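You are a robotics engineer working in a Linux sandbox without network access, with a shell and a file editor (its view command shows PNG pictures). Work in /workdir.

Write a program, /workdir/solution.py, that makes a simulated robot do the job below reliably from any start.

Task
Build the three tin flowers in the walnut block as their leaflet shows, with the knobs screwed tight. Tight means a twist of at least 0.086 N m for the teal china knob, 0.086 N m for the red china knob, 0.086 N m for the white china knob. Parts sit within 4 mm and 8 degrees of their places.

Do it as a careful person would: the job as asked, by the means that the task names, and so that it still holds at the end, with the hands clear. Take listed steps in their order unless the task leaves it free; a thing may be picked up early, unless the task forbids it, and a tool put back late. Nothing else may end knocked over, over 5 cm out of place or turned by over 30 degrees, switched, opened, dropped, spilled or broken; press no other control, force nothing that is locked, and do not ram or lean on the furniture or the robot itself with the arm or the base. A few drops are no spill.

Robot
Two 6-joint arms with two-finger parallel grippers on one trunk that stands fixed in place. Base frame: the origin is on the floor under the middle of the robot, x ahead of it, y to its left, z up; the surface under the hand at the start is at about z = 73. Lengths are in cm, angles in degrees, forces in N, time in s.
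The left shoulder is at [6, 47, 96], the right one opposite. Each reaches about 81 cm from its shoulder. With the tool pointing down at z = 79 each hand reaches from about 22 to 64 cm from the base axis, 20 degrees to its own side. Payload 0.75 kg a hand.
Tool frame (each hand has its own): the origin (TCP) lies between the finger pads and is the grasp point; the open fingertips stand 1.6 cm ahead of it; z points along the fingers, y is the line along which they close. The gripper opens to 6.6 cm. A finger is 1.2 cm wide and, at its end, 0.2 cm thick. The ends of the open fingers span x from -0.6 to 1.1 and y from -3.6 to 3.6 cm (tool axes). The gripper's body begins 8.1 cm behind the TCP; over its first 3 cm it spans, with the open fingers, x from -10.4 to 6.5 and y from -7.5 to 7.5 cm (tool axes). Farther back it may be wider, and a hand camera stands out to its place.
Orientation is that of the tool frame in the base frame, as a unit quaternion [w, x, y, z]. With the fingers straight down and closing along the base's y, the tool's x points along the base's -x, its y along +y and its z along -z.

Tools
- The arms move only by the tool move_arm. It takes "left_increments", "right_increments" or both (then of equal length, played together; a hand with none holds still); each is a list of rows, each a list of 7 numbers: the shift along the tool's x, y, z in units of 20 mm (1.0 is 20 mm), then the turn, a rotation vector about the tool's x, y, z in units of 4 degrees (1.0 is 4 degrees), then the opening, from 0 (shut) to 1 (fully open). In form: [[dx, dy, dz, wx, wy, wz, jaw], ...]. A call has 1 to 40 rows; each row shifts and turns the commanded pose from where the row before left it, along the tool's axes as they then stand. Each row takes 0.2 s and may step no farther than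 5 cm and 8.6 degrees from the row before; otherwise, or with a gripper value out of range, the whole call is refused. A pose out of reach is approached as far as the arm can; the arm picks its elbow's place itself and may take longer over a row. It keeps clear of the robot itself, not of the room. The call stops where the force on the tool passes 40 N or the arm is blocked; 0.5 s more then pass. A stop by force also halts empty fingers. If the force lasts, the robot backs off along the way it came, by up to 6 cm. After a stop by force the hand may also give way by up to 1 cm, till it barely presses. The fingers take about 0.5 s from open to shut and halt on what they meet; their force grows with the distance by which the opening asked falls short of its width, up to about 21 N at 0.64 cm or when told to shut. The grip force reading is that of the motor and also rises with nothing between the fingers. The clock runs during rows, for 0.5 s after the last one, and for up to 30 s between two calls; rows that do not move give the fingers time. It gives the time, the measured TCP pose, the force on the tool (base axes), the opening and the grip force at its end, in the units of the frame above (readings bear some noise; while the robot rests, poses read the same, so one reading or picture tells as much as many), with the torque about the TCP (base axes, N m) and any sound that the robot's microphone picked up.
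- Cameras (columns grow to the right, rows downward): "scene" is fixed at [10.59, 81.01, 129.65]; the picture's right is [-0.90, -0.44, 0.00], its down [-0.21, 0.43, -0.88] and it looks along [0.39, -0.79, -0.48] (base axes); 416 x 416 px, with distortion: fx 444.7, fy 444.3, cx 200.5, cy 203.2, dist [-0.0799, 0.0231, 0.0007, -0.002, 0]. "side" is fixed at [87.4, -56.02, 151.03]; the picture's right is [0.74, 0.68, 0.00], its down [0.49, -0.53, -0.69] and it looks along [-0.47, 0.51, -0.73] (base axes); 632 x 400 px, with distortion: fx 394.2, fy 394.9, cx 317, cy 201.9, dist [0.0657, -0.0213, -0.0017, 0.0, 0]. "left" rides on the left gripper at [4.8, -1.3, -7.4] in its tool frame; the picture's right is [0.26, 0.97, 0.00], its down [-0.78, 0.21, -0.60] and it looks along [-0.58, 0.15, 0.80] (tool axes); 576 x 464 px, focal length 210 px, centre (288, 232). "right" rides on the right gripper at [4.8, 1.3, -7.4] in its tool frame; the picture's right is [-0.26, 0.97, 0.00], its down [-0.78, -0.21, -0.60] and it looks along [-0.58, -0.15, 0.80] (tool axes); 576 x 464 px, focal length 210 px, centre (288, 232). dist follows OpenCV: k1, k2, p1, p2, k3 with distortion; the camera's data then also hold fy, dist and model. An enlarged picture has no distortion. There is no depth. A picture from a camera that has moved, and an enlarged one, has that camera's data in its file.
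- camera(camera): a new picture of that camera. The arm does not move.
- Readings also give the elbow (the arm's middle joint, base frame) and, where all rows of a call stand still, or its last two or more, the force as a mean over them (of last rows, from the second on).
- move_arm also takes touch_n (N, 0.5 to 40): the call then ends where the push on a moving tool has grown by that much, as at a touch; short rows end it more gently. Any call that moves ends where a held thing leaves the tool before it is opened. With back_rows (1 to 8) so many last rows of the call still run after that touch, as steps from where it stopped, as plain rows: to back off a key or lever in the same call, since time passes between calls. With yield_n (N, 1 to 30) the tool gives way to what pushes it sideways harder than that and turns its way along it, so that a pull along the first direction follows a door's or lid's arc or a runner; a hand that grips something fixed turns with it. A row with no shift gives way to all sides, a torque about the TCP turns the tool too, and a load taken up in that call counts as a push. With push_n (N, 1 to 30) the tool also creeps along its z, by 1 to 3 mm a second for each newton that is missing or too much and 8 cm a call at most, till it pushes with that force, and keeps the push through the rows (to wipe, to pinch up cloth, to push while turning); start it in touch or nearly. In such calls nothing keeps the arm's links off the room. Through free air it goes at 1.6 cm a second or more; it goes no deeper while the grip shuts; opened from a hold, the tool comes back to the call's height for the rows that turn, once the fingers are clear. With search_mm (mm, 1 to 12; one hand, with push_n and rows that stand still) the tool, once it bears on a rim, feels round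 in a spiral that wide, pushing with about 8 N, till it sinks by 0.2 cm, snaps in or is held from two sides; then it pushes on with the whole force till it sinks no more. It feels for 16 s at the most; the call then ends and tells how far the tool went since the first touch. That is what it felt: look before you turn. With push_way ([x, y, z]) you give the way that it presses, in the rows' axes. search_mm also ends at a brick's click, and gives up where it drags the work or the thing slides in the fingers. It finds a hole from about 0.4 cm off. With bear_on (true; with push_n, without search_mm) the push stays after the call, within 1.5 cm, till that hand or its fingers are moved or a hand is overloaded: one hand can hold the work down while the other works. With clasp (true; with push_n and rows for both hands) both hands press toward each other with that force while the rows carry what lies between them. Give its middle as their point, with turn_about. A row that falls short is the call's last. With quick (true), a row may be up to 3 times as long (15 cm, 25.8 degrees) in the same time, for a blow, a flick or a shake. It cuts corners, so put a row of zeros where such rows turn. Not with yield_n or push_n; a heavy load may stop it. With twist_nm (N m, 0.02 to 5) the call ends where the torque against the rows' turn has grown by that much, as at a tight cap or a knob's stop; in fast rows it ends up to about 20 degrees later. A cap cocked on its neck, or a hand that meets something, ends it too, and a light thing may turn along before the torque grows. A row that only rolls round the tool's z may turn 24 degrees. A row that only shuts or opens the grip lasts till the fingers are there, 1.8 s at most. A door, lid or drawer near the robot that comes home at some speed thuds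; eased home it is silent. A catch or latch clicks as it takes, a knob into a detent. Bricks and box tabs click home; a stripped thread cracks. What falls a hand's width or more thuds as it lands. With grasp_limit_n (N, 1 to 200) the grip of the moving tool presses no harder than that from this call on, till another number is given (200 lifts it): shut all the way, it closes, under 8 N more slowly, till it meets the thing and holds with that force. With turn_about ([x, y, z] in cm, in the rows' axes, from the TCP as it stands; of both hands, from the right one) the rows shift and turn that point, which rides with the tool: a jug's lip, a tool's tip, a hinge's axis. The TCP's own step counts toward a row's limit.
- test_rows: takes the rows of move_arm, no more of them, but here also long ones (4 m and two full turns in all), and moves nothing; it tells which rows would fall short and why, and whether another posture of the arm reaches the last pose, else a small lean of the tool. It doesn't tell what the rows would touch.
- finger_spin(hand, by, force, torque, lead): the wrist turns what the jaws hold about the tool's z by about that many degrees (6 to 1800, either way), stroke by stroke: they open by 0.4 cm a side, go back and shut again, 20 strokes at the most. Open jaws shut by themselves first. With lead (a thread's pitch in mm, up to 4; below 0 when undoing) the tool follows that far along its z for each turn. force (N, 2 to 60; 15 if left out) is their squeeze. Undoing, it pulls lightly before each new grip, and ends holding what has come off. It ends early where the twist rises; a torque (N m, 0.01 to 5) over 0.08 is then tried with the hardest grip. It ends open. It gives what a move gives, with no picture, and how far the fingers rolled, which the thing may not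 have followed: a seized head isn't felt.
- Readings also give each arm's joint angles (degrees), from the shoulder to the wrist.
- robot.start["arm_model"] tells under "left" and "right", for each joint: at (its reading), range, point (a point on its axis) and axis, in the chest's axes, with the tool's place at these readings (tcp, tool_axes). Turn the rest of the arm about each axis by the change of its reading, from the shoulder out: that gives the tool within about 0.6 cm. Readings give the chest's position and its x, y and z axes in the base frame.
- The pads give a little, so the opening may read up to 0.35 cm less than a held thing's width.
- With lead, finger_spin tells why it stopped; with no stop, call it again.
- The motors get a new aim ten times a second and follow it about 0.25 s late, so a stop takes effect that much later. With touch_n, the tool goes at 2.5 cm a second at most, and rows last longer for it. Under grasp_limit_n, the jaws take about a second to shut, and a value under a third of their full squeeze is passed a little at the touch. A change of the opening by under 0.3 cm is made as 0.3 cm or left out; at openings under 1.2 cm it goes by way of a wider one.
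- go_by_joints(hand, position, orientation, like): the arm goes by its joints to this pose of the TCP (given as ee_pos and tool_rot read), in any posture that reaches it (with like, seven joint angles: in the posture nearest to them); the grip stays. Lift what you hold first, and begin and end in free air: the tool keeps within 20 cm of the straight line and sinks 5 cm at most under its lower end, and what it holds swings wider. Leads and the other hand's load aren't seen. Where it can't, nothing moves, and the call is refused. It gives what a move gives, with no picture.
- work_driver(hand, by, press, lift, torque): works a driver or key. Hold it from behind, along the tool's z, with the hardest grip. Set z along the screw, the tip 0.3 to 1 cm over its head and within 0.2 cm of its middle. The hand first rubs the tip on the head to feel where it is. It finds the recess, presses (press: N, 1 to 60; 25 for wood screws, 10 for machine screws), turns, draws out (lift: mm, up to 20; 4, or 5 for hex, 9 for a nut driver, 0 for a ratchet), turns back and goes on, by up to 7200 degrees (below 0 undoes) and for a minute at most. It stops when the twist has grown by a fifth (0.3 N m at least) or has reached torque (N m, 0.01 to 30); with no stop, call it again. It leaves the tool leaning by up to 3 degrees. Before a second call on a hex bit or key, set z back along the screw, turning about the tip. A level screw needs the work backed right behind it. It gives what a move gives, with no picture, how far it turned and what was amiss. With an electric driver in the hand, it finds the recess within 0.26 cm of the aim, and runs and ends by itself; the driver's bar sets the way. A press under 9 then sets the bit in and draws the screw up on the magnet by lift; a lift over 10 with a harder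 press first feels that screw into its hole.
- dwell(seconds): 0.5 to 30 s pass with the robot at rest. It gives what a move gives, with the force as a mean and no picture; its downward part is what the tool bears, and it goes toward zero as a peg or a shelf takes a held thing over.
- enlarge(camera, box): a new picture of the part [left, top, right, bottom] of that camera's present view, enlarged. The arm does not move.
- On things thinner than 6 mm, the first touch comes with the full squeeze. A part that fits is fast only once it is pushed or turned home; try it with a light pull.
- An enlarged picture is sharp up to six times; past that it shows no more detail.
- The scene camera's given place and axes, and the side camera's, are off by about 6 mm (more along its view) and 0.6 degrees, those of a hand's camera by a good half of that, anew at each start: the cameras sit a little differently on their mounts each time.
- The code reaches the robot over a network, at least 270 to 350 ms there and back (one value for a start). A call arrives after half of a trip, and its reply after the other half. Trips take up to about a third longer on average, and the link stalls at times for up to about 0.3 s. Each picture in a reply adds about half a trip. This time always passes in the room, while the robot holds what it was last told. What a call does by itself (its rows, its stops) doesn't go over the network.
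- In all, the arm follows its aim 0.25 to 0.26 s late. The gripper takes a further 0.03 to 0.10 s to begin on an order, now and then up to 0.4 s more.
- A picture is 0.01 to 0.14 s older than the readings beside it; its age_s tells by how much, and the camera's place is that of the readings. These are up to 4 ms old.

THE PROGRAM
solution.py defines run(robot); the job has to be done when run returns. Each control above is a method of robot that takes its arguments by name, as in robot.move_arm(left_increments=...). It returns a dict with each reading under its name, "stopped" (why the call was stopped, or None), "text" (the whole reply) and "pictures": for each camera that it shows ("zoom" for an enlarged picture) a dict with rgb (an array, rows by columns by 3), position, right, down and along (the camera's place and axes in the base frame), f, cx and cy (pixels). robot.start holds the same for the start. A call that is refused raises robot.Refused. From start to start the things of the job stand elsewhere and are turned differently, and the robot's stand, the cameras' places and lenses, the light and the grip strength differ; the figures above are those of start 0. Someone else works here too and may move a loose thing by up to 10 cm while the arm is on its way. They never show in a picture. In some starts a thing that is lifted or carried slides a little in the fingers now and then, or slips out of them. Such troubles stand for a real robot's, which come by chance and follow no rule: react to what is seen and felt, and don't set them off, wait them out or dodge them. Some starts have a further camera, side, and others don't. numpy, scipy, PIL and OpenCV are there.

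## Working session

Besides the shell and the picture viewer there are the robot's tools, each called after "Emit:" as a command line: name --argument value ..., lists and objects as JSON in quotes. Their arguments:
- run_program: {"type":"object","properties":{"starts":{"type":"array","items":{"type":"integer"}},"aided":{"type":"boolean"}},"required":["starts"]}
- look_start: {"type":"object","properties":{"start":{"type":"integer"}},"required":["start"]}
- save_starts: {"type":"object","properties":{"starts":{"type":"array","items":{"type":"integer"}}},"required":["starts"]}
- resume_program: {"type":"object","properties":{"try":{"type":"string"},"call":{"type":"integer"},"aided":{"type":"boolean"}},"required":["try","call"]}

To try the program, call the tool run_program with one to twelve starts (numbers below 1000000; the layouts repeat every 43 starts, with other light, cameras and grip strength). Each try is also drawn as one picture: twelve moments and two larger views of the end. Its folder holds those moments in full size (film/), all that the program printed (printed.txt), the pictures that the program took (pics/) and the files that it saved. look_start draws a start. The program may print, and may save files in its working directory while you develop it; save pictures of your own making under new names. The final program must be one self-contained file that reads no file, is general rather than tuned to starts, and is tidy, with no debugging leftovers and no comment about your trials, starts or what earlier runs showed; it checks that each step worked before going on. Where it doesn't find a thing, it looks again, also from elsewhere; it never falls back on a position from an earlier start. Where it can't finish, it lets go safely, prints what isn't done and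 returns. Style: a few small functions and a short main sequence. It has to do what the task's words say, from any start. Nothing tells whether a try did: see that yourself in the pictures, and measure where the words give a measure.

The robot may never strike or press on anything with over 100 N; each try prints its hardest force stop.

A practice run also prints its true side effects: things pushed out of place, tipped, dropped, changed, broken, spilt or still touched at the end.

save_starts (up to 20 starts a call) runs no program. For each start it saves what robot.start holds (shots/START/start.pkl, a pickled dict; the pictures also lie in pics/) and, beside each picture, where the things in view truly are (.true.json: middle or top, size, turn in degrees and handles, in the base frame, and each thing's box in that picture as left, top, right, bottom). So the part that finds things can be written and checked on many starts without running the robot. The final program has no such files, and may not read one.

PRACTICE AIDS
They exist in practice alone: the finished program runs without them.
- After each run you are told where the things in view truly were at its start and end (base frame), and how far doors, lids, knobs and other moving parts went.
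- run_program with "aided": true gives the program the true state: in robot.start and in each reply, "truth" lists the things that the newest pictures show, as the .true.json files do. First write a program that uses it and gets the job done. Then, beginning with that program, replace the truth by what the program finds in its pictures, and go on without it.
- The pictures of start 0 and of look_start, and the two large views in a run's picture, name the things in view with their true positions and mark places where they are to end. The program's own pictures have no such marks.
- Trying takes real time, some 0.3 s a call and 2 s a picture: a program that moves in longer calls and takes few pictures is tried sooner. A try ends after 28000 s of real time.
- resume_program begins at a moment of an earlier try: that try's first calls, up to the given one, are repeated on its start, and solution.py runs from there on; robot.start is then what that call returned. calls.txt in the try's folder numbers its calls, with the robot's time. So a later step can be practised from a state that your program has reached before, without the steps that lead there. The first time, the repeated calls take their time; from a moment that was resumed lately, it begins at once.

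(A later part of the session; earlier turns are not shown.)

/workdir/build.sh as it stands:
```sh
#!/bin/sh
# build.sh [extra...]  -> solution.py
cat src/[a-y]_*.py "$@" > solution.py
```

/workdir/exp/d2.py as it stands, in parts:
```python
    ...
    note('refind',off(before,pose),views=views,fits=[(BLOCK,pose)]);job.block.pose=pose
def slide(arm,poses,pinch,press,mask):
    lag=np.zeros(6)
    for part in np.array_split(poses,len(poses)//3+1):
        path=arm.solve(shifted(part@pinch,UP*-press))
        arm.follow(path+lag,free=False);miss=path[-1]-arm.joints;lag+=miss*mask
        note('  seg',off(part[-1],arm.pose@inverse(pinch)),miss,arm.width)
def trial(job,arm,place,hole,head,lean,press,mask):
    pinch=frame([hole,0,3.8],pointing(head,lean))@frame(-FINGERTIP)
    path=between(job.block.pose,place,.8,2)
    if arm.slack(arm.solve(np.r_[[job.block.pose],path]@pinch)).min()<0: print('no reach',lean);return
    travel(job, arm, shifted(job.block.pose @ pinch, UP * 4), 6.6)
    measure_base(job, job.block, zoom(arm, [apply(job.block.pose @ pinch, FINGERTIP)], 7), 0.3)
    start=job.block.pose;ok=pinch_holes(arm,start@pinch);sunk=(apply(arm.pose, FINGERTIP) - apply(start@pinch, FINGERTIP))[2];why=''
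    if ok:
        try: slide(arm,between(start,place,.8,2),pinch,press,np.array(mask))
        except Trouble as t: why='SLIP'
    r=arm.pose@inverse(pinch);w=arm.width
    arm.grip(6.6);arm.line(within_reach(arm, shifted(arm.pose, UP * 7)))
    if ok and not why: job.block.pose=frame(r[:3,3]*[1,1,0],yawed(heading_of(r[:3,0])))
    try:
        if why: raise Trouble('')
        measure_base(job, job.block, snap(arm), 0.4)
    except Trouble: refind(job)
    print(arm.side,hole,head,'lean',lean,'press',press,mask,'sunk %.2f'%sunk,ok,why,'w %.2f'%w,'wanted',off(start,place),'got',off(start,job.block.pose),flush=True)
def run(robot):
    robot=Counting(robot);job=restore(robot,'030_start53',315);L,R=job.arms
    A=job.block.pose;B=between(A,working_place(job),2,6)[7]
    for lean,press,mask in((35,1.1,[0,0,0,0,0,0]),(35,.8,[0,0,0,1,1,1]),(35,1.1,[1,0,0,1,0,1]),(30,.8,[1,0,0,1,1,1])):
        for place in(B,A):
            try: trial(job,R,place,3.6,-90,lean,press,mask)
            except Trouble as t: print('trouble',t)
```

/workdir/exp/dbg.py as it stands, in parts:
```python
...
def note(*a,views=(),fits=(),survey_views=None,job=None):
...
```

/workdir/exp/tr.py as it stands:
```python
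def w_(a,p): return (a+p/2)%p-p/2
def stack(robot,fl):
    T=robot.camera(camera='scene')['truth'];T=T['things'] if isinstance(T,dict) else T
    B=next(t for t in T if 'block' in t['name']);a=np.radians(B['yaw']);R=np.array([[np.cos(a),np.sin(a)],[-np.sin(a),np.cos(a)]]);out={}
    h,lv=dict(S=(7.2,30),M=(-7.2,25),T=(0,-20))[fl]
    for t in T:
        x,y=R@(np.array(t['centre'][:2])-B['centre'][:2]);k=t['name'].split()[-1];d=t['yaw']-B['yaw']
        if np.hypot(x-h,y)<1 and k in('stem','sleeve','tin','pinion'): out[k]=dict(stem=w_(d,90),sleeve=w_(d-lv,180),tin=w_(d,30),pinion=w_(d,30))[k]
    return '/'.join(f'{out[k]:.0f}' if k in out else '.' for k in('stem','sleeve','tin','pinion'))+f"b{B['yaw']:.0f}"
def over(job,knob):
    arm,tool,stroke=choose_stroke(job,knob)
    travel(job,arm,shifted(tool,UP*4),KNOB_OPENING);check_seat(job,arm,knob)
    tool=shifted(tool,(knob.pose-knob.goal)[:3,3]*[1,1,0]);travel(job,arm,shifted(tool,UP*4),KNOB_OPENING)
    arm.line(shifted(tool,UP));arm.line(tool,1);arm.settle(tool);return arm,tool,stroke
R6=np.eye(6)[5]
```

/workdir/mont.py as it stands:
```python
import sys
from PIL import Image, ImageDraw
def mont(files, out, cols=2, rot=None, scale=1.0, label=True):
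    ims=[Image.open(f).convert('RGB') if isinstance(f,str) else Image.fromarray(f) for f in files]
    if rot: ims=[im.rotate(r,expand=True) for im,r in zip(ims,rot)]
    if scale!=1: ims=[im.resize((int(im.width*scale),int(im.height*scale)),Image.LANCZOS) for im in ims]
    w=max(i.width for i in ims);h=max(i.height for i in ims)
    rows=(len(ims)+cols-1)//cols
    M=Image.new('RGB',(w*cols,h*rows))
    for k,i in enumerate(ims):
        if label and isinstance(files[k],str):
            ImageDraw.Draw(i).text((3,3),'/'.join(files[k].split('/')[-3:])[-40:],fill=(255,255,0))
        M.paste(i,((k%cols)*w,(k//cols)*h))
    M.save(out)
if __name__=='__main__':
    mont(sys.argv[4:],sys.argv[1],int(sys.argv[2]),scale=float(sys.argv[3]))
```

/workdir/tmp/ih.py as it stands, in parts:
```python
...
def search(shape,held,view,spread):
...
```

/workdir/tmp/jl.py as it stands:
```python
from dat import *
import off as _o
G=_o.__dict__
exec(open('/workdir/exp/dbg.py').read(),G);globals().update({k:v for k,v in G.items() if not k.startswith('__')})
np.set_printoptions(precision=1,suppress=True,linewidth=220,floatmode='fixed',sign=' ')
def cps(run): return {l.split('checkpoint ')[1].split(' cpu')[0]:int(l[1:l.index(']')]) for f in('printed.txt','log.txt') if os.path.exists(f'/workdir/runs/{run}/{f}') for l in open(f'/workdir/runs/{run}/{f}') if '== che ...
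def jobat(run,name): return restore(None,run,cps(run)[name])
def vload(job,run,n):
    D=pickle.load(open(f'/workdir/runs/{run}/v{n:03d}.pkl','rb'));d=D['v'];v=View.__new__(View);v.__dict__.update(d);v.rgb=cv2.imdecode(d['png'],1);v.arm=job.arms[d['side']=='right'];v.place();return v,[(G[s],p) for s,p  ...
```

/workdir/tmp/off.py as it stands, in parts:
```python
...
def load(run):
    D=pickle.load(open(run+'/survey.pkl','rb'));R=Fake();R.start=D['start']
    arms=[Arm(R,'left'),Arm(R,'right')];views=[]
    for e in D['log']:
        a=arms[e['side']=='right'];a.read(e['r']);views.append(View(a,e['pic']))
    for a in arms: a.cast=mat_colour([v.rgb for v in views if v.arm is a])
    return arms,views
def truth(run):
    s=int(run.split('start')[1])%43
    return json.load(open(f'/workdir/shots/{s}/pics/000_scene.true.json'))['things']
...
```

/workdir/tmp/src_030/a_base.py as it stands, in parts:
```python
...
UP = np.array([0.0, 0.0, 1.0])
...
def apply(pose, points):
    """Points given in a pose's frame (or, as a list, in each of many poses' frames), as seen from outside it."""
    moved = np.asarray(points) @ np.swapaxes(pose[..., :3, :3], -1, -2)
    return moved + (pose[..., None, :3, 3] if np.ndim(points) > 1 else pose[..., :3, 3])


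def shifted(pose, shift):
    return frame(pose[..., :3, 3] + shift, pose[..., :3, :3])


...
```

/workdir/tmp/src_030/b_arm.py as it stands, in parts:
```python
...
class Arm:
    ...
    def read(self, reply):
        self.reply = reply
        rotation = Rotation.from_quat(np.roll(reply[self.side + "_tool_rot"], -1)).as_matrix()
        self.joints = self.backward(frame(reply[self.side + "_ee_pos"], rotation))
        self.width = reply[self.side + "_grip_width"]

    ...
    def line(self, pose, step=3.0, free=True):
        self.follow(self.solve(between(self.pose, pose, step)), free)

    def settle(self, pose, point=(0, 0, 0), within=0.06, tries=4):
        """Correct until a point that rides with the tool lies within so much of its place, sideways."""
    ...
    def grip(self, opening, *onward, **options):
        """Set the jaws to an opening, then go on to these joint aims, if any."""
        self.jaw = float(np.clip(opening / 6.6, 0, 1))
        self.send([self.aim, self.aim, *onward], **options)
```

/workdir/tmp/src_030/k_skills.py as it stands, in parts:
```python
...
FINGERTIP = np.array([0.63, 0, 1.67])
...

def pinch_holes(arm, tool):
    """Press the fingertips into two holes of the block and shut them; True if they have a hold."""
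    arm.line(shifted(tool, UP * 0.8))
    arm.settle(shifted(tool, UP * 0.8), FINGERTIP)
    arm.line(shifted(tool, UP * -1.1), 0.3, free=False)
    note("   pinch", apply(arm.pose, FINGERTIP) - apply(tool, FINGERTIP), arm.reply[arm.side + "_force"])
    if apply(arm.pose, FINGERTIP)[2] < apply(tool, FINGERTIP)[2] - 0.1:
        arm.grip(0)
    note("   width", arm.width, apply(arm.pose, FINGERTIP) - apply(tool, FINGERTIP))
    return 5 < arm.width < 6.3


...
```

```bash
cd /workdir; grep -E "seg|pinch" runs/032_start53/log.txt | cut -c1-150
```

```text
[319]    pinch [ 0.19  0.1  -0.25] (-1.10 -3.90 6.20) 
[321]   seg d[ 0.68  0.03 -0.19] r[-0.5  0.2 -1.6] [ 0.34  0.53  0.69 -0.18 -0.13 -1.48] 5.91 
[322]   seg d[ 1.02 -0.03 -0.1 ] r[-0.6  0.7 -2.1] [ 0.6   0.61  0.57 -0.57  0.34 -1.2 ] 5.91 
[323]   seg d[ 1.05 -0.21 -0.07] r[-0.3  0.4 -2.2] [ 0.7   0.75  0.55 -0.2   0.12 -1.65] 5.91 
[324]   seg d[ 1.2  -0.2  -0.04] r[-0.2  0.6 -2.4] [ 0.8   0.7   0.69 -0.32  0.2  -1.66] 5.91 
[325]   seg d[ 1.23 -0.18 -0.02] r[-0.2  0.7 -2.4] [ 0.88  0.72  0.64 -0.47  0.2  -1.48] 5.94 
[326]   seg d[ 1.17 -0.22 -0.01] r[-0.   0.6 -2.3] [ 0.88  0.79  0.61 -0.34  0.03 -1.56] 5.94 
[327]   seg d[ 1.44 -0.11  0.15] r[ 0.1  1.4 -2.1] [ 1.05  0.86  0.7  -0.54  0.29 -0.86] 5.97 
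[342]    pinch [ 0.1   0.08 -0.3 ] (-0.80 -1.70 5.50) 
[344]   seg d[-0.3   0.51 -0.15] r[-0.5  1.2  1.3] [-0.31  1.08 -0.53 -0.53 -0.25  1.36] 5.87 
[345]   seg d[-0.47  0.86 -0.11] r[-0.8  1.3  1.7] [-0.61  0.96 -0.35 -0.81 -0.26  1.6 ] 5.91 
[346]   seg d[-0.5   0.97 -0.11] r[-0.9  1.2  1.7] [-0.67  0.86 -0.17 -0.89 -0.4   1.56] 5.91 
[347]   seg d[-0.43  0.94 -0.07] r[-0.4  1.3  1.9] [-0.83  0.98 -0.09 -0.22 -0.31  1.26] 5.91 
[348]   seg d[-0.48  0.95 -0.07] r[-0.7  1.3  1.7] [-0.81  1.14 -0.52 -0.64 -0.03  1.46] 5.91 
[349]   seg d[-0.43  1.01 -0.08] r[-0.7  1.1  1.9] [-0.79  0.89 -0.02 -0.48 -0.4   1.38] 5.91 
[360]    pinch [ 0.17  0.08 -0.22] (-6.30 -5.10 5.60) 
[362]   seg d[ 0.65 -0.15 -0.21] r[-0.2  0.2 -2.3] [ 0.32  0.67 -0.2  -0.29  0.86 -1.61] 5.87 
[363]   seg d[ 0.44 -0.33 -0.09] r[-0.1  0.4 -0. ] [ 0.56  0.63  0.19  0.21 -0.65  0.07] 5.91 
[364]   seg d[ 0.91 -0.29 -0.  ] r[ 0.1  1.  -0.7] [ 0.67  0.69  0.22  0.11  0.18 -0.03] 5.91 
[365]   seg d[ 0.93 -0.34 -0.  ] r[-0.2  0.7 -1.1] [ 0.87  0.49  0.54 -0.17 -0.28 -0.32] 5.94 
[378]    pinch [ 0.16  0.15 -0.28] (14.20 6.80 7.30) 
[380]   seg d[-0.26  0.5  -0.17] r[-0.5  0.9  1.5] [-0.31  0.52 -0.02 -0.37 -0.44  1.35] 5.87 
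[381]   seg d[-0.32  0.77 -0.12] r[-0.4  0.8  1. ] [-0.68  0.59  0.01 -0.3  -0.05  0.55] 5.91 
[382]   seg d[-0.26  0.62 -0.08] r[0.2 0.6 0.7] [-0.79  0.71  0.18  0.55 -0.13 -0.57] 5.91 
[383]   seg d[-0.16  0.81 -0.12] r[-0.4  0.8  0.5] [-0.69  0.51  0.15 -0.34  0.21  0.18] 5.91 
[384]   seg d[-0.34  0.81 -0.11] r[-0.3  0.7  0.9] [-0.81  0.63  0.03 -0.06 -0.01  0.16] 5.91 
[394]    pinch [ 0.23  0.14 -0.24] (1.10 -2.80 6.40) 
[396]   seg d[ 0.77  0.08 -0.19] r[-0.3  0.5 -1.5] [ 0.28  0.57  0.62 -0.1   0.21 -1.33] 5.87 
[397]   seg d[ 1.07  0.14 -0.01] r[-0.1  1.3 -0.8] [ 0.39  0.45  1.2   0.09 -0.   -0.58] 5.91 
[398]   seg d[1.17 0.48 0.33] r[-0.1  3.2  1. ] [ 0.33  0.86  0.81 -0.24  0.5   2.04] 5.94 
[410]    pinch [ 0.27  0.16 -0.28] (8.10 2.20 8.60) 
[412]   seg d[-0.25  0.79 -0.15] r[-0.9  1.   1.5] [-0.42  0.67  0.18 -0.71 -0.59  1.33] 5.87 
[413]   seg d[-0.26  0.8  -0.14] r[-0.4  0.8  1.2] [-0.66  0.72  0.37 -0.03 -0.57  0.33] 5.91 
[414]   seg d[ 0.2   0.28 -0.16] r[-0.2  0.6 -0. ] [-0.16  0.85  0.18  0.23 -0.16 -0.46] 5.91 
[425]    pinch [ 0.08 -0.   -0.23] (-12.10 -8.30 5.50) 
[427]   seg d[ 0.62 -0.01 -0.17] r[-0.5  0.4 -1.2] [ 0.39  0.29  0.55 -0.3   0.03 -0.79] 5.87 
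[428]   seg d[ 0.74 -0.07 -0.09] r[ 0.2  1.  -0.5] [ 0.31  0.48  0.47  0.35  0.2  -0.25] 5.91 
[429]   seg d[ 0.43  0.11 -0.08] r[-0.   0.8 -0. ] [ 0.13  0.51  0.42  0.12 -0.14 -0.02] 5.91 
[430]   seg d[ 0.44  0.28 -0.05] r[-0.   1.  -0.2] [ 0.03  0.48  0.47 -0.07  0.08 -0.13] 5.91 
[431]   seg d[0.47 0.36 0.  ] r[0.  1.2 0. ] [ 0.01  0.49  0.56 -0.1   0.08  0.12] 5.94 
[432]   seg d[0.77 0.47 0.26] r[0.2 2.1 0.7] [ 0.18  0.54  0.9  -0.16  0.11  1.12] 5.94 
[444]    pinch [ 0.19  0.05 -0.22] (-5.50 -6.40 5.50) 
[446]   seg d[-0.37  0.63 -0.14] r[-0.4  0.9  2. ] [-0.45  0.46  0.21 -0.29 -0.63  1.65] 5.87 
[447]   seg d[-0.03  0.6  -0.1 ] r[-0.1  1.   0.1] [-0.54  0.8  -0.28 -0.17  0.65 -0.1 ] 5.91 
[448]   seg d[ 0.25 -0.1  -0.15] r[-0.2  0.2 -0.4] [ 0.27  0.66 -0.04 -0.07 -0.29 -0.32] 5.91 
[449]   seg d[ 0.21  0.04 -0.14] r[0.1 0.7 0.3] [-0.01  0.73 -0.09  0.33 -0.02  0.1 ] 5.91 
[450]   seg d[ 0.15  0.25 -0.14] r[-0.5  0.5  0. ] [-0.02  0.57  0.04 -0.29 -0.03  0.18] 5.91 
```

```bash
cd /workdir; python3 - <<'EOF'
s=open('exp/d2.py').read()
s=s.replace("len(poses)//3+1","len(poses)//6+1")
s=s.replace("press,mask):\n    pinch=","press,mask):\n    global SQ;SQ=mask\n    pinch=")
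s=s.replace("np.array(mask))","0)")
s=s.replace("def run(robot):","""def pinch_holes(arm, tool):
    arm.line(shifted(tool, UP * 0.8))
    arm.settle(shifted(tool, UP * 0.8), FINGERTIP)
    arm.line(shifted(tool, UP * -1.1), 0.3, free=False)
    note("   pinch", apply(arm.pose, FINGERTIP) - apply(tool, FINGERTIP), arm.reply[arm.side + "_force"])
    arm.grip(SQ)
    note("   width", arm.width, arm.reply[arm.side+'_finger_force'],apply(arm.pose, FINGERTIP) - apply(tool, FINGERTIP))
    return True
def run(robot):""")
s=s.replace("((35,1.1,[0,0,0,0,0,0]),(35,.8,[0,0,0,1,1,1]),(35,1.1,[1,0,0,1,0,1]),(30,.8,[1,0,0,1,1,1]))","((35,1.1,5.9),(35,1.1,5.7),(35,1.5,6.1))")
open('exp/d2.py','w').write(s)
EOF
./build.sh exp/dbg.py exp/d2.py
```

```text
(no output)
```

Emit:
resume_program --try "030_start53" --call 315

```text
start 53: the program ran to its end; ended at 681 s after 84 calls; force stops 0; side effects: none; picture: runs/033_start53/film.png
truly, at the start (base frame, cm): walnut block middle [53.5, -7.6, 76.1], turned -178.0 degrees; middle stem middle [61.0, 31.0, 79.7], turned -90.0 degrees; leaf sleeve middle [44.3, 37.9, 74.1], turned -3.0 degrees; short green spindle middle [65.1, 24.6, 75.8], turned -127.0 degrees; copper tart tin middle [51.3, -42.4, 73.6], turned -165.0 degrees; dark pinion middle [38.7, -32.9, 74.8], turned -135.0 degrees; tall stem middle [61.0, 24.5, 81.3], turned -90.0 degrees; leaf sleeve middle [35.4, 6.8, 75.3], turned 120.0 degrees; long green spindle middle [62.9, 35.9, 77.4], turned 119.0 degrees; silver tart tin middle [60.2, -27.5, 74.8], turned -90.0 degrees; dark pinion middle [58.6, -15.6, 74.8], turned -170.0 degrees; short stem middle [61.0, 18.0, 78.1], turned -90.0 degrees; leaf sleeve middle [46.3, 17.4, 75.3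], turned -83.0 degrees; brass tart tin middle [50.8, -31.9, 74.8], turned -89.0 degrees; dark pinion middle [53.5, -17.7, 74.8], turned -106.0 degrees; teal china knob middle [38.5, -5.1, 75.3], turned -50.0 degrees
truly, at the end (base frame, cm): walnut block middle [51.6, -6.4, 76.1], turned -165.0 degrees; middle stem middle [61.0, 31.0, 79.7], turned -90.0 degrees; leaf sleeve middle [44.3, 37.9, 74.1], turned -3.0 degrees; short green spindle middle [65.1, 24.6, 75.8], turned -127.0 degrees; copper tart tin middle [51.3, -42.4, 73.6], turned -165.0 degrees; dark pinion middle [38.7, -32.9, 74.8], turned -135.0 degrees; tall stem middle [61.0, 24.5, 81.3], turned -90.0 degrees; leaf sleeve middle [37.4, 15.8, 75.3], turned 135.0 degrees; long green spindle middle [62.9, 35.9, 77.4], turned 119.0 degrees; silver tart tin middle [60.2, -27.5, 74.8], turned -90.0 degrees; dark pinion middle [58.6, -15.6, 74.8], turned -170.0 degrees; short stem middle [61.0, 18.0, 78.1], turned -90.0 degrees; leaf sleeve middle [46.3, 17.4, 75.3], turned -83.0 degrees; brass tart tin middle [50.8, -31.9, 74.8], turned -89.0 degrees; dark pinion middle [53.5, -17.7, 74.8], turned -106.0 degrees; teal china knob middle [37.5, -22.9, 75.3], turned -61.0 degrees
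right 3.6 -90 lean 35 press 1.1 5.9 sunk -0.26 True SLIP w 5.78 wanted d[-7.87  2.31  0.01] r[-0.   0.1 45.1] got d[-1.21 -0.25  0.04] r[0.3 0.  3.6]
right 3.6 -90 lean 35 press 1.1 5.9 sunk -0.29 True  w 5.97 wanted d[ 1.33  0.11 -0.03] r[-0.3 -0.  -4. ] got d[ 1.21  0.67 -0.03] r[-0.4  0.1 -1.8]
right 3.6 -90 lean 35 press 1.1 5.7 sunk -0.22 True SLIP w 5.78 wanted d[-7.81  1.81 -0.  ] r[ 0.1 -0.1 43.3] got d[-1.26 -0.28  0.03] r[ 0.3 -0.1  5.6]
right 3.6 -90 lean 35 press 1.1 5.7 sunk -0.28 True  w 5.91 wanted d[ 1.44 -0.38 -0.03] r[-0.2 -0.  -7.8] got d[ 1.19  0.27 -0.03] r[-0.3  0.1 -4.6]
right 3.6 -90 lean 35 press 1.5 6.1 sunk -0.18 True  w 5.97 wanted d[-7.67  1.7   0.  ] r[ 0.1 -0.1 42.2] got d[-3.62 -0.81  0.01] r[0.3 0.1 7.7]
right 3.6 -90 lean 35 press 1.5 6.1 sunk -0.21 True  w 6.20 wanted d[ 3.95  0.09 -0.01] r[ -0.1  -0.2 -11. ] got d[ 3.43  1.18 -0.  ] r[-0.3 -0.1 -6.9]
```

```bash
cd /workdir; grep -E "seg|pinch|width" runs/033_start53/log.txt | cut -c1-150
```

```text
[319]    pinch [ 0.14  0.07 -0.25] (-2.70 -5.80 7.10) 
[320]    width 5.97 2.50 [ 0.1   0.08 -0.26] 
[321]   seg d[1.19 0.14 0.23] r[-0.6  1.6 -1. ] [ 0.59  0.74  0.89 -0.44  0.18 -0.17] 6.01 
[336]    pinch [ 0.2   0.17 -0.29] (5.20 0.10 5.00) 
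[337]    width 5.94 1.60 [ 0.17  0.21 -0.29] 
[338]   seg d[ 0.03  0.57 -0.17] r[-0.7  0.4  0.6] [-0.23  0.53  0.64 -0.24 -0.75  0.06] 5.97 
[347]    pinch [ 0.21  0.1  -0.22] (8.30 2.30 8.60) 
[348]    width 5.91 13.60 [ 0.18  0.1  -0.22] 
[349]   seg d[1.2  0.13 0.17] r[-0.4  1.8 -1.1] [ 0.54  0.82  0.62 -0.41  0.56 -0.03] 5.97 
[362]    pinch [ 0.19  0.16 -0.27] (-6.10 -5.10 4.60) 
[363]    width 5.91 13.30 [ 0.15  0.17 -0.28] 
[364]   seg d[-0.06  0.67 -0.13] r[-0.7  1.   1.4] [-0.32  0.67  0.33 -0.41 -0.6   1.1 ] 5.91 
[374]    pinch [ 0.18  0.09 -0.17] (-6.80 -5.30 4.50) 
[375]    width 6.14 0.40 [ 0.19  0.11 -0.18] 
[376]   seg d[1.22 0.35 0.12] r[-0.7  1.8 -1.4] [ 0.46  1.01  0.88 -0.66  0.32 -0.49] 6.17 
[377]   seg d[1.34 0.29 0.35] r[-0.5  2.3 -1.2] [ 0.69  1.39  0.57 -0.8   0.36  0.06] 6.01 
[378]   seg d[1.54 0.4  0.35] r[-0.1  2.6 -1.4] [ 0.76  1.2   1.03 -0.79  0.4  -0.1 ] 6.01 
[379]   seg d[1.52 0.33 0.34] r[ 0.3  2.5 -1.3] [ 0.87  1.29  0.94 -0.73  0.29 -0.06] 5.97 
[393]    pinch [ 0.02  0.02 -0.23] (-7.80 -6.50 7.60) 
[394]    width 6.11 0.80 [ 0.14  0.09 -0.21] 
[395]   seg d[-0.01  0.89 -0.13] r[-1.2  1.2  1.1] [-0.34  1.01  0.32 -0.92 -0.64  1.1 ] 6.17 
[396]   seg d[-0.26  1.08 -0.08] r[-1.   1.1  1.5] [-0.71  1.13  0.26 -0.56 -0.64  0.87] 6.20 
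```

```bash
cd /workdir; grep -h -E "TROUBLE" runs/027_*/log.txt runs/030_*/log.txt | cut -c1-110 | sed 's/((.*//' | awk '{$1="";print}' | sort | uniq -c | sort -rn | head -40; echo; awk '/checkpoint block/{f=1} f' runs/030_start69/log.txt | cut -c1-190 | head -40
```

```text
      6  TROUBLE the block is not where it should be
      5  TROUBLE the fingertips missed the block's holes
      4  TROUBLE the tall stem is not in sight ()
      4  TROUBLE the middle stem is not in sight ()
      4  TROUBLE the middle stem is not in sight
      4  TROUBLE the middle flower's spindle is not in sight
      3  TROUBLE the hand does not get to its place
      3  TROUBLE the fingers did not close on the part as they should
      2  TROUBLE the white knob is not where it was
      2  TROUBLE the silver tin is not where it was
      2  TROUBLE stopped in row 9 (right hand): the held thing left the tool; the commanded pose is now the measu
      2  TROUBLE stopped in row 10 (right hand): the held thing left the tool; the commanded pose is now the meas
      2  TROUBLE stopped in row 1 (right hand): the force on the tool passed its limit at 40 N (the readings are
      1  TROUBLE the white knob is not screwed down
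      1  TROUBLE the white knob does not go on
      1  TROUBLE the teal knob is not on its seat
      1  TROUBLE the teal knob does not go on
      1  TROUBLE the tall stem is not on its seat
      1  TROUBLE the tall flower's pinion is not where it was
      1  TROUBLE the tall flower's pinion is not where it should be
      1  TROUBLE the tall flower's leaf sleeve does not go on
      1  TROUBLE the short stem does not go on
      1  TROUBLE the short flower's leaf sleeve is not where it was
      1  TROUBLE the middle stem is not where it should be
      1  TROUBLE the middle stem does not go on
      1  TROUBLE the middle flower's spindle is not on its seat
      1  TROUBLE the middle flower's leaf sleeve is not where it was
      1  TROUBLE the block does not get to its place
      1  TROUBLE stopped in row 8 (right hand): the held thing left the tool; the commanded pose is now the measu
      1  TROUBLE stopped in row 7 (right hand): the held thing left the tool; the commanded pose is now the measu
      1  TROUBLE stopped in row 5 (right hand): the held thing left the tool; the commanded pose is now the measu
      1  TROUBLE stopped in row 5 (left hand): the held thing left the tool; the commanded pose is now the measur
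      1  TROUBLE stopped in row 4 (right hand): the force on the tool passed its limit at 40 N (the readings are
      1  TROUBLE no arm gets there without touching something

[568] == checkpoint block cpu 102 t 983.4 
[568] fetch short stem ((left True 1.48) (right True 6.64)) (0.57 0.00) 
[568] pick short stem left [12.06 18.03 -0.  ] tilt 0.06 lean -30.00 az 270 
[571]    seen 0.85 d[0.07 0.06 0.  ] r[-0.1  0.2 -0.1]  #64
[575]    at [0.02 0.02 0.03] 
[577]    width 0.44 
[579]    held short stem 0.86 d[0.14 0.01 0.03] r[ 0.9  0.5 -0.5]  #65
[579]    seat 0.69 release 0.00 heading 95.55 
[582]    held short stem 0.81 d[-0.05  0.   -0.  ] r[-0.  -0.8  0.9]  #66
[582]    base block 0.80 d[-0.08 -0.07  0.  ] r[-0.   0.  -0.1]  #67
[585]    engage [-0.05  0.02  0.64] [ 0.01 -0.16 -0.65] (6.80 -9.80 0.80) 0.44 
[586]    home [-0.01 -0.13  0.22] (-10.90 14.50 -1.80) 0.44 [ -55.99   50.13   61.26  -25.44   47.36 -142.27] 
[589]    sits short stem 0.81 (0.02 -0.00)  #68
[589] == checkpoint short stem cpu 105 t 1035.7 
[589] fetch middle stem ((left True 0.09) (right True inf)) (0.00 0.09) 
[589] pick middle stem left [12.04 31.06 -0.  ] tilt 0.02 lean -7.50 az 270 
[592]    seen 0.81 d[ 0.12  0.04 -0.  ] r[-0.1  0.1 -0.2]  #69
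[595]    at [-0.02 -0.04  0.1 ] 
[597]    width 0.48 
[599]    held middle stem 0.77 d[-0.08 -0.17 -3.06] r[-0.9 -0.5 -1.1]  #70
[599]    seat 0.06 release 0.00 heading -174.61 
[600] TROUBLE stopped in row 5 (left hand): the held thing left the tool; the commanded pose is now the measured one ((left [-25.93  43.03  49.88  -2.72  84.63 150.37] 0.00)) 
[606]    sits middle stem 0.22 False  #71 #72
[744] surveyed block [-9.74  6.85 -0.01] -85.38 missing (middle stem) tilted () 
[744] TROUBLE the middle stem is not in sight () 
[881] surveyed block [-9.73  6.87 -0.01] -85.38 missing (middle stem) tilted () 
[881] TROUBLE the middle stem is not in sight () 
[1017] surveyed block [-9.73  6.85 -0.01] -85.41 missing (middle stem) tilted () 
[1017] TROUBLE the middle stem is not in sight () 
[1153] surveyed block [-9.73  6.86 -0.01] -85.46 missing (middle stem) tilted () 
[1153] TROUBLE the middle stem is not in sight () 
[1153] == checkpoint end cpu 232 t 1974.2 
```

```bash
cd /workdir; for s in 43 44 47 48 50 53 60 62 63 65; do echo "== $s"; grep -E " held " runs/030_start$s/log.txt | python3 -c "
import sys,re
for l in sys.stdin:
    m=re.search(r'd\[([^\]]*)\] r\[([^\]]*)\]',l);d=[float(x) for x in m[1].split()];r=[float(x) for x in m[2].split()]
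    if max(map(abs,d))>0.45 or max(map(abs,r[:2]))>6: print(l.strip()[:130])
"; done; cat tmp/st.py
```

```text
== 43
== 44
[435]    held short flower's pinion 0.77 d[ 0.01 -0.07 -0.02] r[-3.3 12.7  0.4]  #69
[500]    held white knob 0.81 d[-0.19  0.18 -0.17] r[ 9.8 -5.8  1.6]  #86
== 47
== 48
[370]    held short stem 0.72 d[-0.64  0.85  0.14] r[-7.2 -5.8 -1.5]  #22
== 50
== 53
== 60
== 62
[268]    held tall stem 0.70 d[-0.07  0.24 -0.61] r[-0.5 -0.   6.9]  #25
== 63
== 65
from jl import *
from tr import truths
import re
np.set_printoptions(precision=2,suppress=True,linewidth=220,floatmode='fixed',sign=' ')
for run in sys.argv[1:]:
    L=open(f'/workdir/runs/{run}/log.txt').read().split('\n');TT=dict(truths(run))
    for i,l in enumerate(L):
        if ' engage ' in l and 'block' in L[i-1]:
            n=int(L[i-1][1:L[i-1].index(']')]);a,b=[pickle.load(open(f"/workdir/runs/{run}/v{int(x.split('#')[1]):03d}.pkl",'rb')) for x in L[i-2:i]]
            (s,P),(s2,Q)=a['fits'][0],b['fits'][0];T=TT[n]
            st=[t for t in T if t['name']==s.lower().replace('_',' ')];B=[t for t in T if 'block' in t['name']]
            if not st or not B: continue
            st,B=st[0],B[0];e=apply(inverse(Q),apply(P,G[s].middle))-BLOCK.middle;d=yawed(-B['yaw'])@(np.array(st['centre'])-B['centre'])
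            f=-unit(a['tool'][:3,0]*[1,1,0]);R=np.array([f,np.cross(UP,f),UP]);lean=np.degrees(np.arcsin(-a['tool'][2,0]))
            v=[np.array(x.split(),float) for x in re.findall(r'\[([-\d. ]+)\]',l)[1:3]]
            ok=any(' home ' in x for x in L[i+1:i+3])
            print(run[2:3],run[9:].ljust(2),s[:4],a['v']['side'][0],f"lean{lean:4.0f} hd{heading_of(f):5.0f} sh",re.search(r' (\d\.\d\d) d',L[i-2])[1],'err',R@Q[:3,:3]@(e-d),f"tilt {tilt_of(P):.1f}/{st['tilt']} yaw {wrap(heading_of(P[:3,0])-heading_of(Q[:3,0])-st['yaw']+B['yaw'],90):4.1f}",'ab',R@v[0],'end',R@v[1],'OK' if ok else '')
```

```bash
cd /workdir; ls runs/030_start69/film runs/030_start69/*.txt; grep -o "middle stem[^;]*;" runs/030_start69/*.txt | head -3; python3 - <<'EOF'
import pickle
f=open('/workdir/runs/030_start69/truth.pkl','rb')
while True:
    try: n,T=pickle.load(f)
    except EOFError: break
    if 588<n<760:
        for t in T:
            if t['name']=='middle stem' and (n<612 or n%20==0): print(n,{k:v for k,v in t.items() if k in('centre','yaw','tilt','size')})
EOF
python3 mont.py /tmp/m.png 2 1 runs/030_start69/v069.jpg runs/030_start69/v070.jpg $(ls runs/030_start69/film/* | tail -2)
```

```text
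runs/030_start69/calls.txt
runs/030_start69/log.txt
runs/030_start69/printed.txt

runs/030_start69/film:
00_0s.png
01_52s.png
02_111s.png
03_177s.png
04_319s.png
05_491s.png
06_677s.png
07_883s.png
08_1087s.png
09_1344s.png
10_1654s.png
11_1974s.png
589 {'centre': [56.1, 21.1, 79.7], 'size': [1.2, 1.2, 11.0], 'yaw': -90.0, 'tilt': 0}
592 {'centre': [56.1, 21.1, 79.7], 'size': [1.2, 1.2, 11.0], 'yaw': -90.0, 'tilt': 0}
599 {'centre': [56.1, 21.0, 79.8], 'size': [1.2, 1.2, 11.0], 'yaw': -91.0, 'tilt': 0}
604 {'centre': [58.0, 20.4, 80.7], 'size': [1.2, 1.2, 11.0], 'yaw': -93.0, 'tilt': 23}
606 {'centre': [58.0, 20.4, 80.7], 'size': [1.2, 1.2, 11.0], 'yaw': -93.0, 'tilt': 23}
609 {'centre': [58.0, 20.4, 80.7], 'size': [1.2, 1.2, 11.0], 'yaw': -93.0, 'tilt': 23}
611 {'centre': [58.0, 20.4, 80.7], 'size': [1.2, 1.2, 11.0], 'yaw': -93.0, 'tilt': 23}
640 {'centre': [58.0, 20.4, 80.7], 'size': [1.2, 1.2, 11.0], 'yaw': -93.0, 'tilt': 23}
660 {'centre': [58.0, 20.4, 80.7], 'size': [1.2, 1.2, 11.0], 'yaw': -93.0, 'tilt': 23}
680 {'centre': [58.0, 20.4, 80.7], 'size': [1.2, 1.2, 11.0], 'yaw': -93.0, 'tilt': 23}
700 {'centre': [58.0, 20.4, 80.7], 'size': [1.2, 1.2, 11.0], 'yaw': -93.0, 'tilt': 23}
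740 {'centre': [58.0, 20.4, 80.7], 'size': [1.2, 1.2, 11.0], 'yaw': -93.0, 'tilt': 23}
```

View /tmp/m.png

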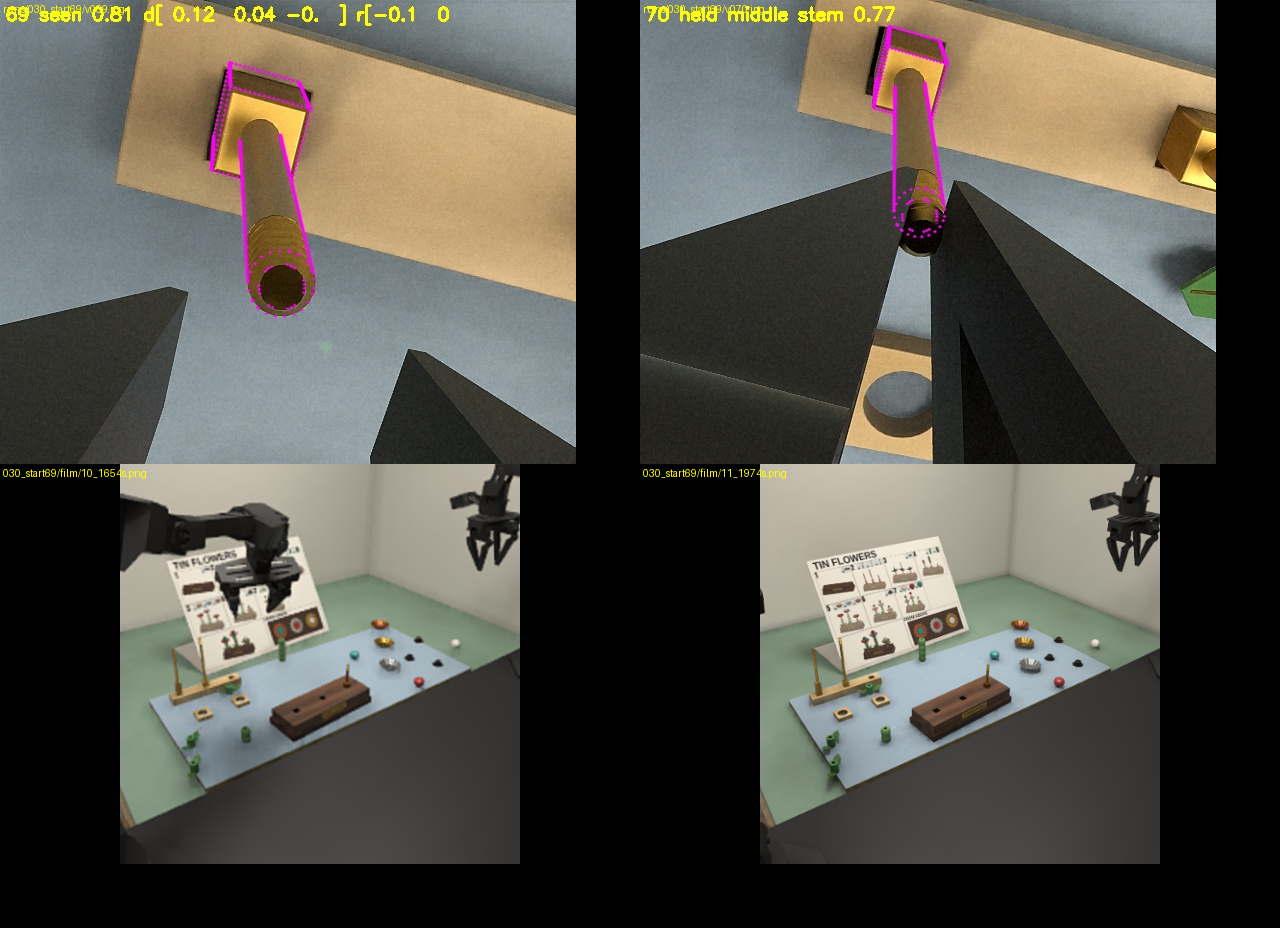

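```bash
cd /workdir; grep -B2 -E "TROUBLE.*(held thing|force on|did not close|does not get to its)" runs/027_*/log.txt runs/030_*/log.txt | sed 's#runs/##; s#/log.txt##' | cut -c1-150
```

```text
027_start10-[170]    refit block 0.80 d[-0.05  0.05 -0.  ] r[0.  0.  0.1]  #5
027_start10-[176]    width 5.89 
027_start10:[177] TROUBLE stopped in row 10 (right hand): the held thing left the tool; the commanded pose is now the measured one ((right [ 37.81  49
--
027_start10-[463]    refit block 0.79 d[-0.07  0.02 -0.  ] r[ 0.   0.  -0.1]  #7
027_start10-[470]    width 5.89 
027_start10:[471] TROUBLE stopped in row 10 (right hand): the held thing left the tool; the commanded pose is now the measured one ((right [ 37.66  49
--
027_start10-[757]    refit block 0.81 d[-0.1   0.08 -0.  ] r[ 0.   0.  -0.1]  #9
027_start10-[760]    width 5.89 
027_start10:[761] TROUBLE stopped in row 9 (right hand): the held thing left the tool; the commanded pose is now the measured one ((right [ 37.76  49.
--
027_start14-[488]    at [0.03 0.04 0.03] 
027_start14-[490]    width 1.47 
027_start14:[491] TROUBLE stopped in row 5 (right hand): the held thing left the tool; the commanded pose is now the measured one ((right [  23.46   3
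--
027_start19-[680]    seen 0.80 d[ 0.09 -0.01  0.  ] r[-0.  -0.  -0.1]  #83
027_start19-[684]    at [-0.   -0.04 -0.1 ] 
027_start19:[685] TROUBLE stopped in row 1 (right hand): the force on the tool passed its limit at 40 N (the readings are from after the stop); the co
--
027_start19-[952]    refit teal knob 0.87 d[ 0.01  0.03 -0.01] r[-0.1  0.   0.3]  #100
027_start19-[952]    refit middle stem 0.43 d[-0.01  0.    0.  ] r[-2.6  0.  -0. ]  #101
027_start19:[958] TROUBLE the hand does not get to its place ((right [ 57.15  52.17  35.87  10.73  89.78 115.39] 2.48)) 
--
027_start19-[1359]    refit teal knob 0.84 d[-0.03  0.17  0.03] r[ 0.   0.1 -0.7]  #118
027_start19-[1359]    refit middle stem 0.32 d[-0.01 -0.01  0.  ] r[-2.9 -3.8  0. ]  #119
027_start19:[1365] TROUBLE the hand does not get to its place ((right [  61.73   64.6    14.79   -1.8   103.82 -122.67] 2.48)) 
--
027_start2-[625]    refit middle flower's pinion 0.80 d[0.04 0.1  0.01] r[-0.1 -0.   0.3]  #78
027_start2-[625]    refit middle stem 0.85 d[ 0. -0.  0.] r[0. 0. 0.]  #79
027_start2:[630] TROUBLE stopped in row 4 (right hand): the force on the tool passed its limit at 40 N (the readings are from after the stop); the com
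--
027_start6-[196]    refit short stem 0.46 d[-0.1  -0.15  0.02] r[ 0.7 -1.1  0.6]  #15
027_start6-[196]    refit block 0.78 d[-0.04  0.02 -0.  ] r[0.  0.  0.1]  #16
027_start6:[202] TROUBLE the hand does not get to its place ((left [-67.98  55.69  45.63   7.65  66.77 153.25] 0.51)) 
--
027_start6-[631]    seen 0.83 d[0.06 0.01 0.03] r[-0.1  0.5 -0.5]  #90
027_start6-[634]    at [ 0.01  0.   -0.02] 
027_start6:[635] TROUBLE stopped in row 1 (right hand): the force on the tool passed its limit at 40 N (the readings are from after the stop); the com
--
027_start7-[188]    refit block 0.77 d[-0.02  0.02 -0.  ] r[-0. -0. -0.]  #10
027_start7-[191]    width 5.89 
027_start7:[192] TROUBLE stopped in row 8 (right hand): the held thing left the tool; the commanded pose is now the measured one ((right [ 33.41  34.1
--
027_start7-[490]    refit block 0.80 d[ 0.02  0.04 -0.  ] r[ 0.  -0.   0.1]  #18
027_start7-[497]    width 5.89 
027_start7:[498] TROUBLE stopped in row 7 (right hand): the held thing left the tool; the commanded pose is now the measured one ((right [ 34.86  48.7
--
027_start7-[796]    refit block 0.78 d[ 0.02  0.01 -0.  ] r[-0.  -0.   0.2]  #26
027_start7-[801]    width 5.89 
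027_start7:[802] TROUBLE stopped in row 9 (right hand): the held thing left the tool; the commanded pose is now the measured one ((right [ 33.85  36.8
--
030_start43-[392]    at [0.01 0.03 0.05] 
030_start43-[394]    width 0.00 
030_start43:[394] TROUBLE the fingers did not close on the part as they should ((left [  9.65  37.23 114.46 -93.65  33.1  -79.99] 0.00)) 
--
030_start60-[480]    at [ 0.02  0.   -0.09] 
030_start60-[482]    width 0.00 
030_start60:[482] TROUBLE the fingers did not close on the part as they should ((right [ 41.49  59.16  56.09  10.16  35.04 -21.55] 0.00)) 
--
030_start65-[608]    at [-0.02  0.05 -0.2 ] 
030_start65-[610]    width 2.54 
030_start65:[610] TROUBLE the fingers did not close on the part as they should ((right [16.49 51.02 68.92 11.62 69.4  54.03] 2.54)) 
--
030_start69-[322]    width 6.59 [ 0.16  0.16 -0.02] 
030_start69-[325]    base block 0.74 d[0.05 0.12 0.  ] r[-0.  0.  0.]  #40
030_start69:[325] TROUBLE the block does not get to its place ((right [ 40.41  32.95  81.98   8.08  45.4  -19.38] 6.59)) 
--
030_start69-[599]    held middle stem 0.77 d[-0.08 -0.17 -3.06] r[-0.9 -0.5 -1.1]  #70
030_start69-[599]    seat 0.06 release 0.00 heading -174.61 
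030_start69:[600] TROUBLE stopped in row 5 (left hand): the held thing left the tool; the commanded pose is now the measured one ((left [-25.93  43.03
```

```bash
cd /workdir/tmp; export OMP_NUM_THREADS=1; python3 tr2.py 030_start43 030_start44 030_start47 030_start48 030_start53 030_start60 030_start63 030_start65 2>&1 | cut -c1-200; cat tr2.py
```

```text
030_start43 Sr 0/8/8/9 > -4/-10/-11/-10 | Ml 0/3/3/4 > 0/0/-1/0 | Tr 0/7/6/8 > -3/2/1/2
030_start44 Sl 0/8/8/9 > 0/-4/-4/-4 | Mr 0/4/5/5 > 0/-2/-2/-2 | Tr 0/7/5/8 > 2/2/-3/-2
030_start47 Sr 0/6/8/9 > -4/-11/-10/-9 | Ml 0/3/3/3 > -1/-3/-4/-4 | Tr -2/7/8/10 > -4/-3/2/4
030_start48 Sr 0/9/8/9 > -4/-10/-12/-10 | Ml 0/4/5/3 > 1/1/1/-1 | Tr 0/6/5/5 > -3/-1/-2/-2
030_start53 Sr 1/9/9/10 > 4/-1/-3/-2 | Ml 0/4/4/4 > 2/-1/-1/0 | Tr 0/5/4/8 > -2/-7/-12/-9
030_start60 Sr 0/8/8/8 > 1/-10/-15/-15 | Ml 0/4/4/5 > 1/0/-1/1 | Tr 0/6/3/6 > 1/4/3/4
030_start63 Sl 0/8/9/9 > -2/-2/-1/-1 | Mr 0/3/3/4 > 3/-1/-2/-2 | Tr -1/5/7/8 > -4/-1/0/-2
030_start65 Sr 0/9/9/11 > -4/-8/-8/-6 | Ml 0/4/3/4 > 2/2/0/1 | Tr 0/7/6/7 > 2/0/-3/-1
from tr import *
import re
for run in sys.argv[1:]:
    L=open(f'/workdir/runs/{run}/log.txt').read();TT=truths(run);out=[]
    for fl,kn in(('S','white'),('M','teal'),('T','red')):
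        a=re.search(r'\[(\d+)\] stroke %s knob (\w+)'%kn,L);b=re.search(r'\[(\d+)\] == checkpoint %s'%kn,L)
        if not(a and b): continue
        st={};B=None;snap={}
        for n,T in TT:
            B=next((t for t in T if 'block' in t['name']),B)
            if B is None: continue
            st.update(stack(T,B))
            if n<=int(a[1])+4: snap[0]=dict(st)
            if n<=int(b[1]): snap[1]=dict(st)
        snap[2]=st
        out.append(fl+a[2][0]+' '+' > '.join('/'.join(f'{snap[i].get(fl+k,99):.0f}' for k in('ste','sle','tin','pin')) for i in(0,2)))
    print(run,' | '.join(out))
```

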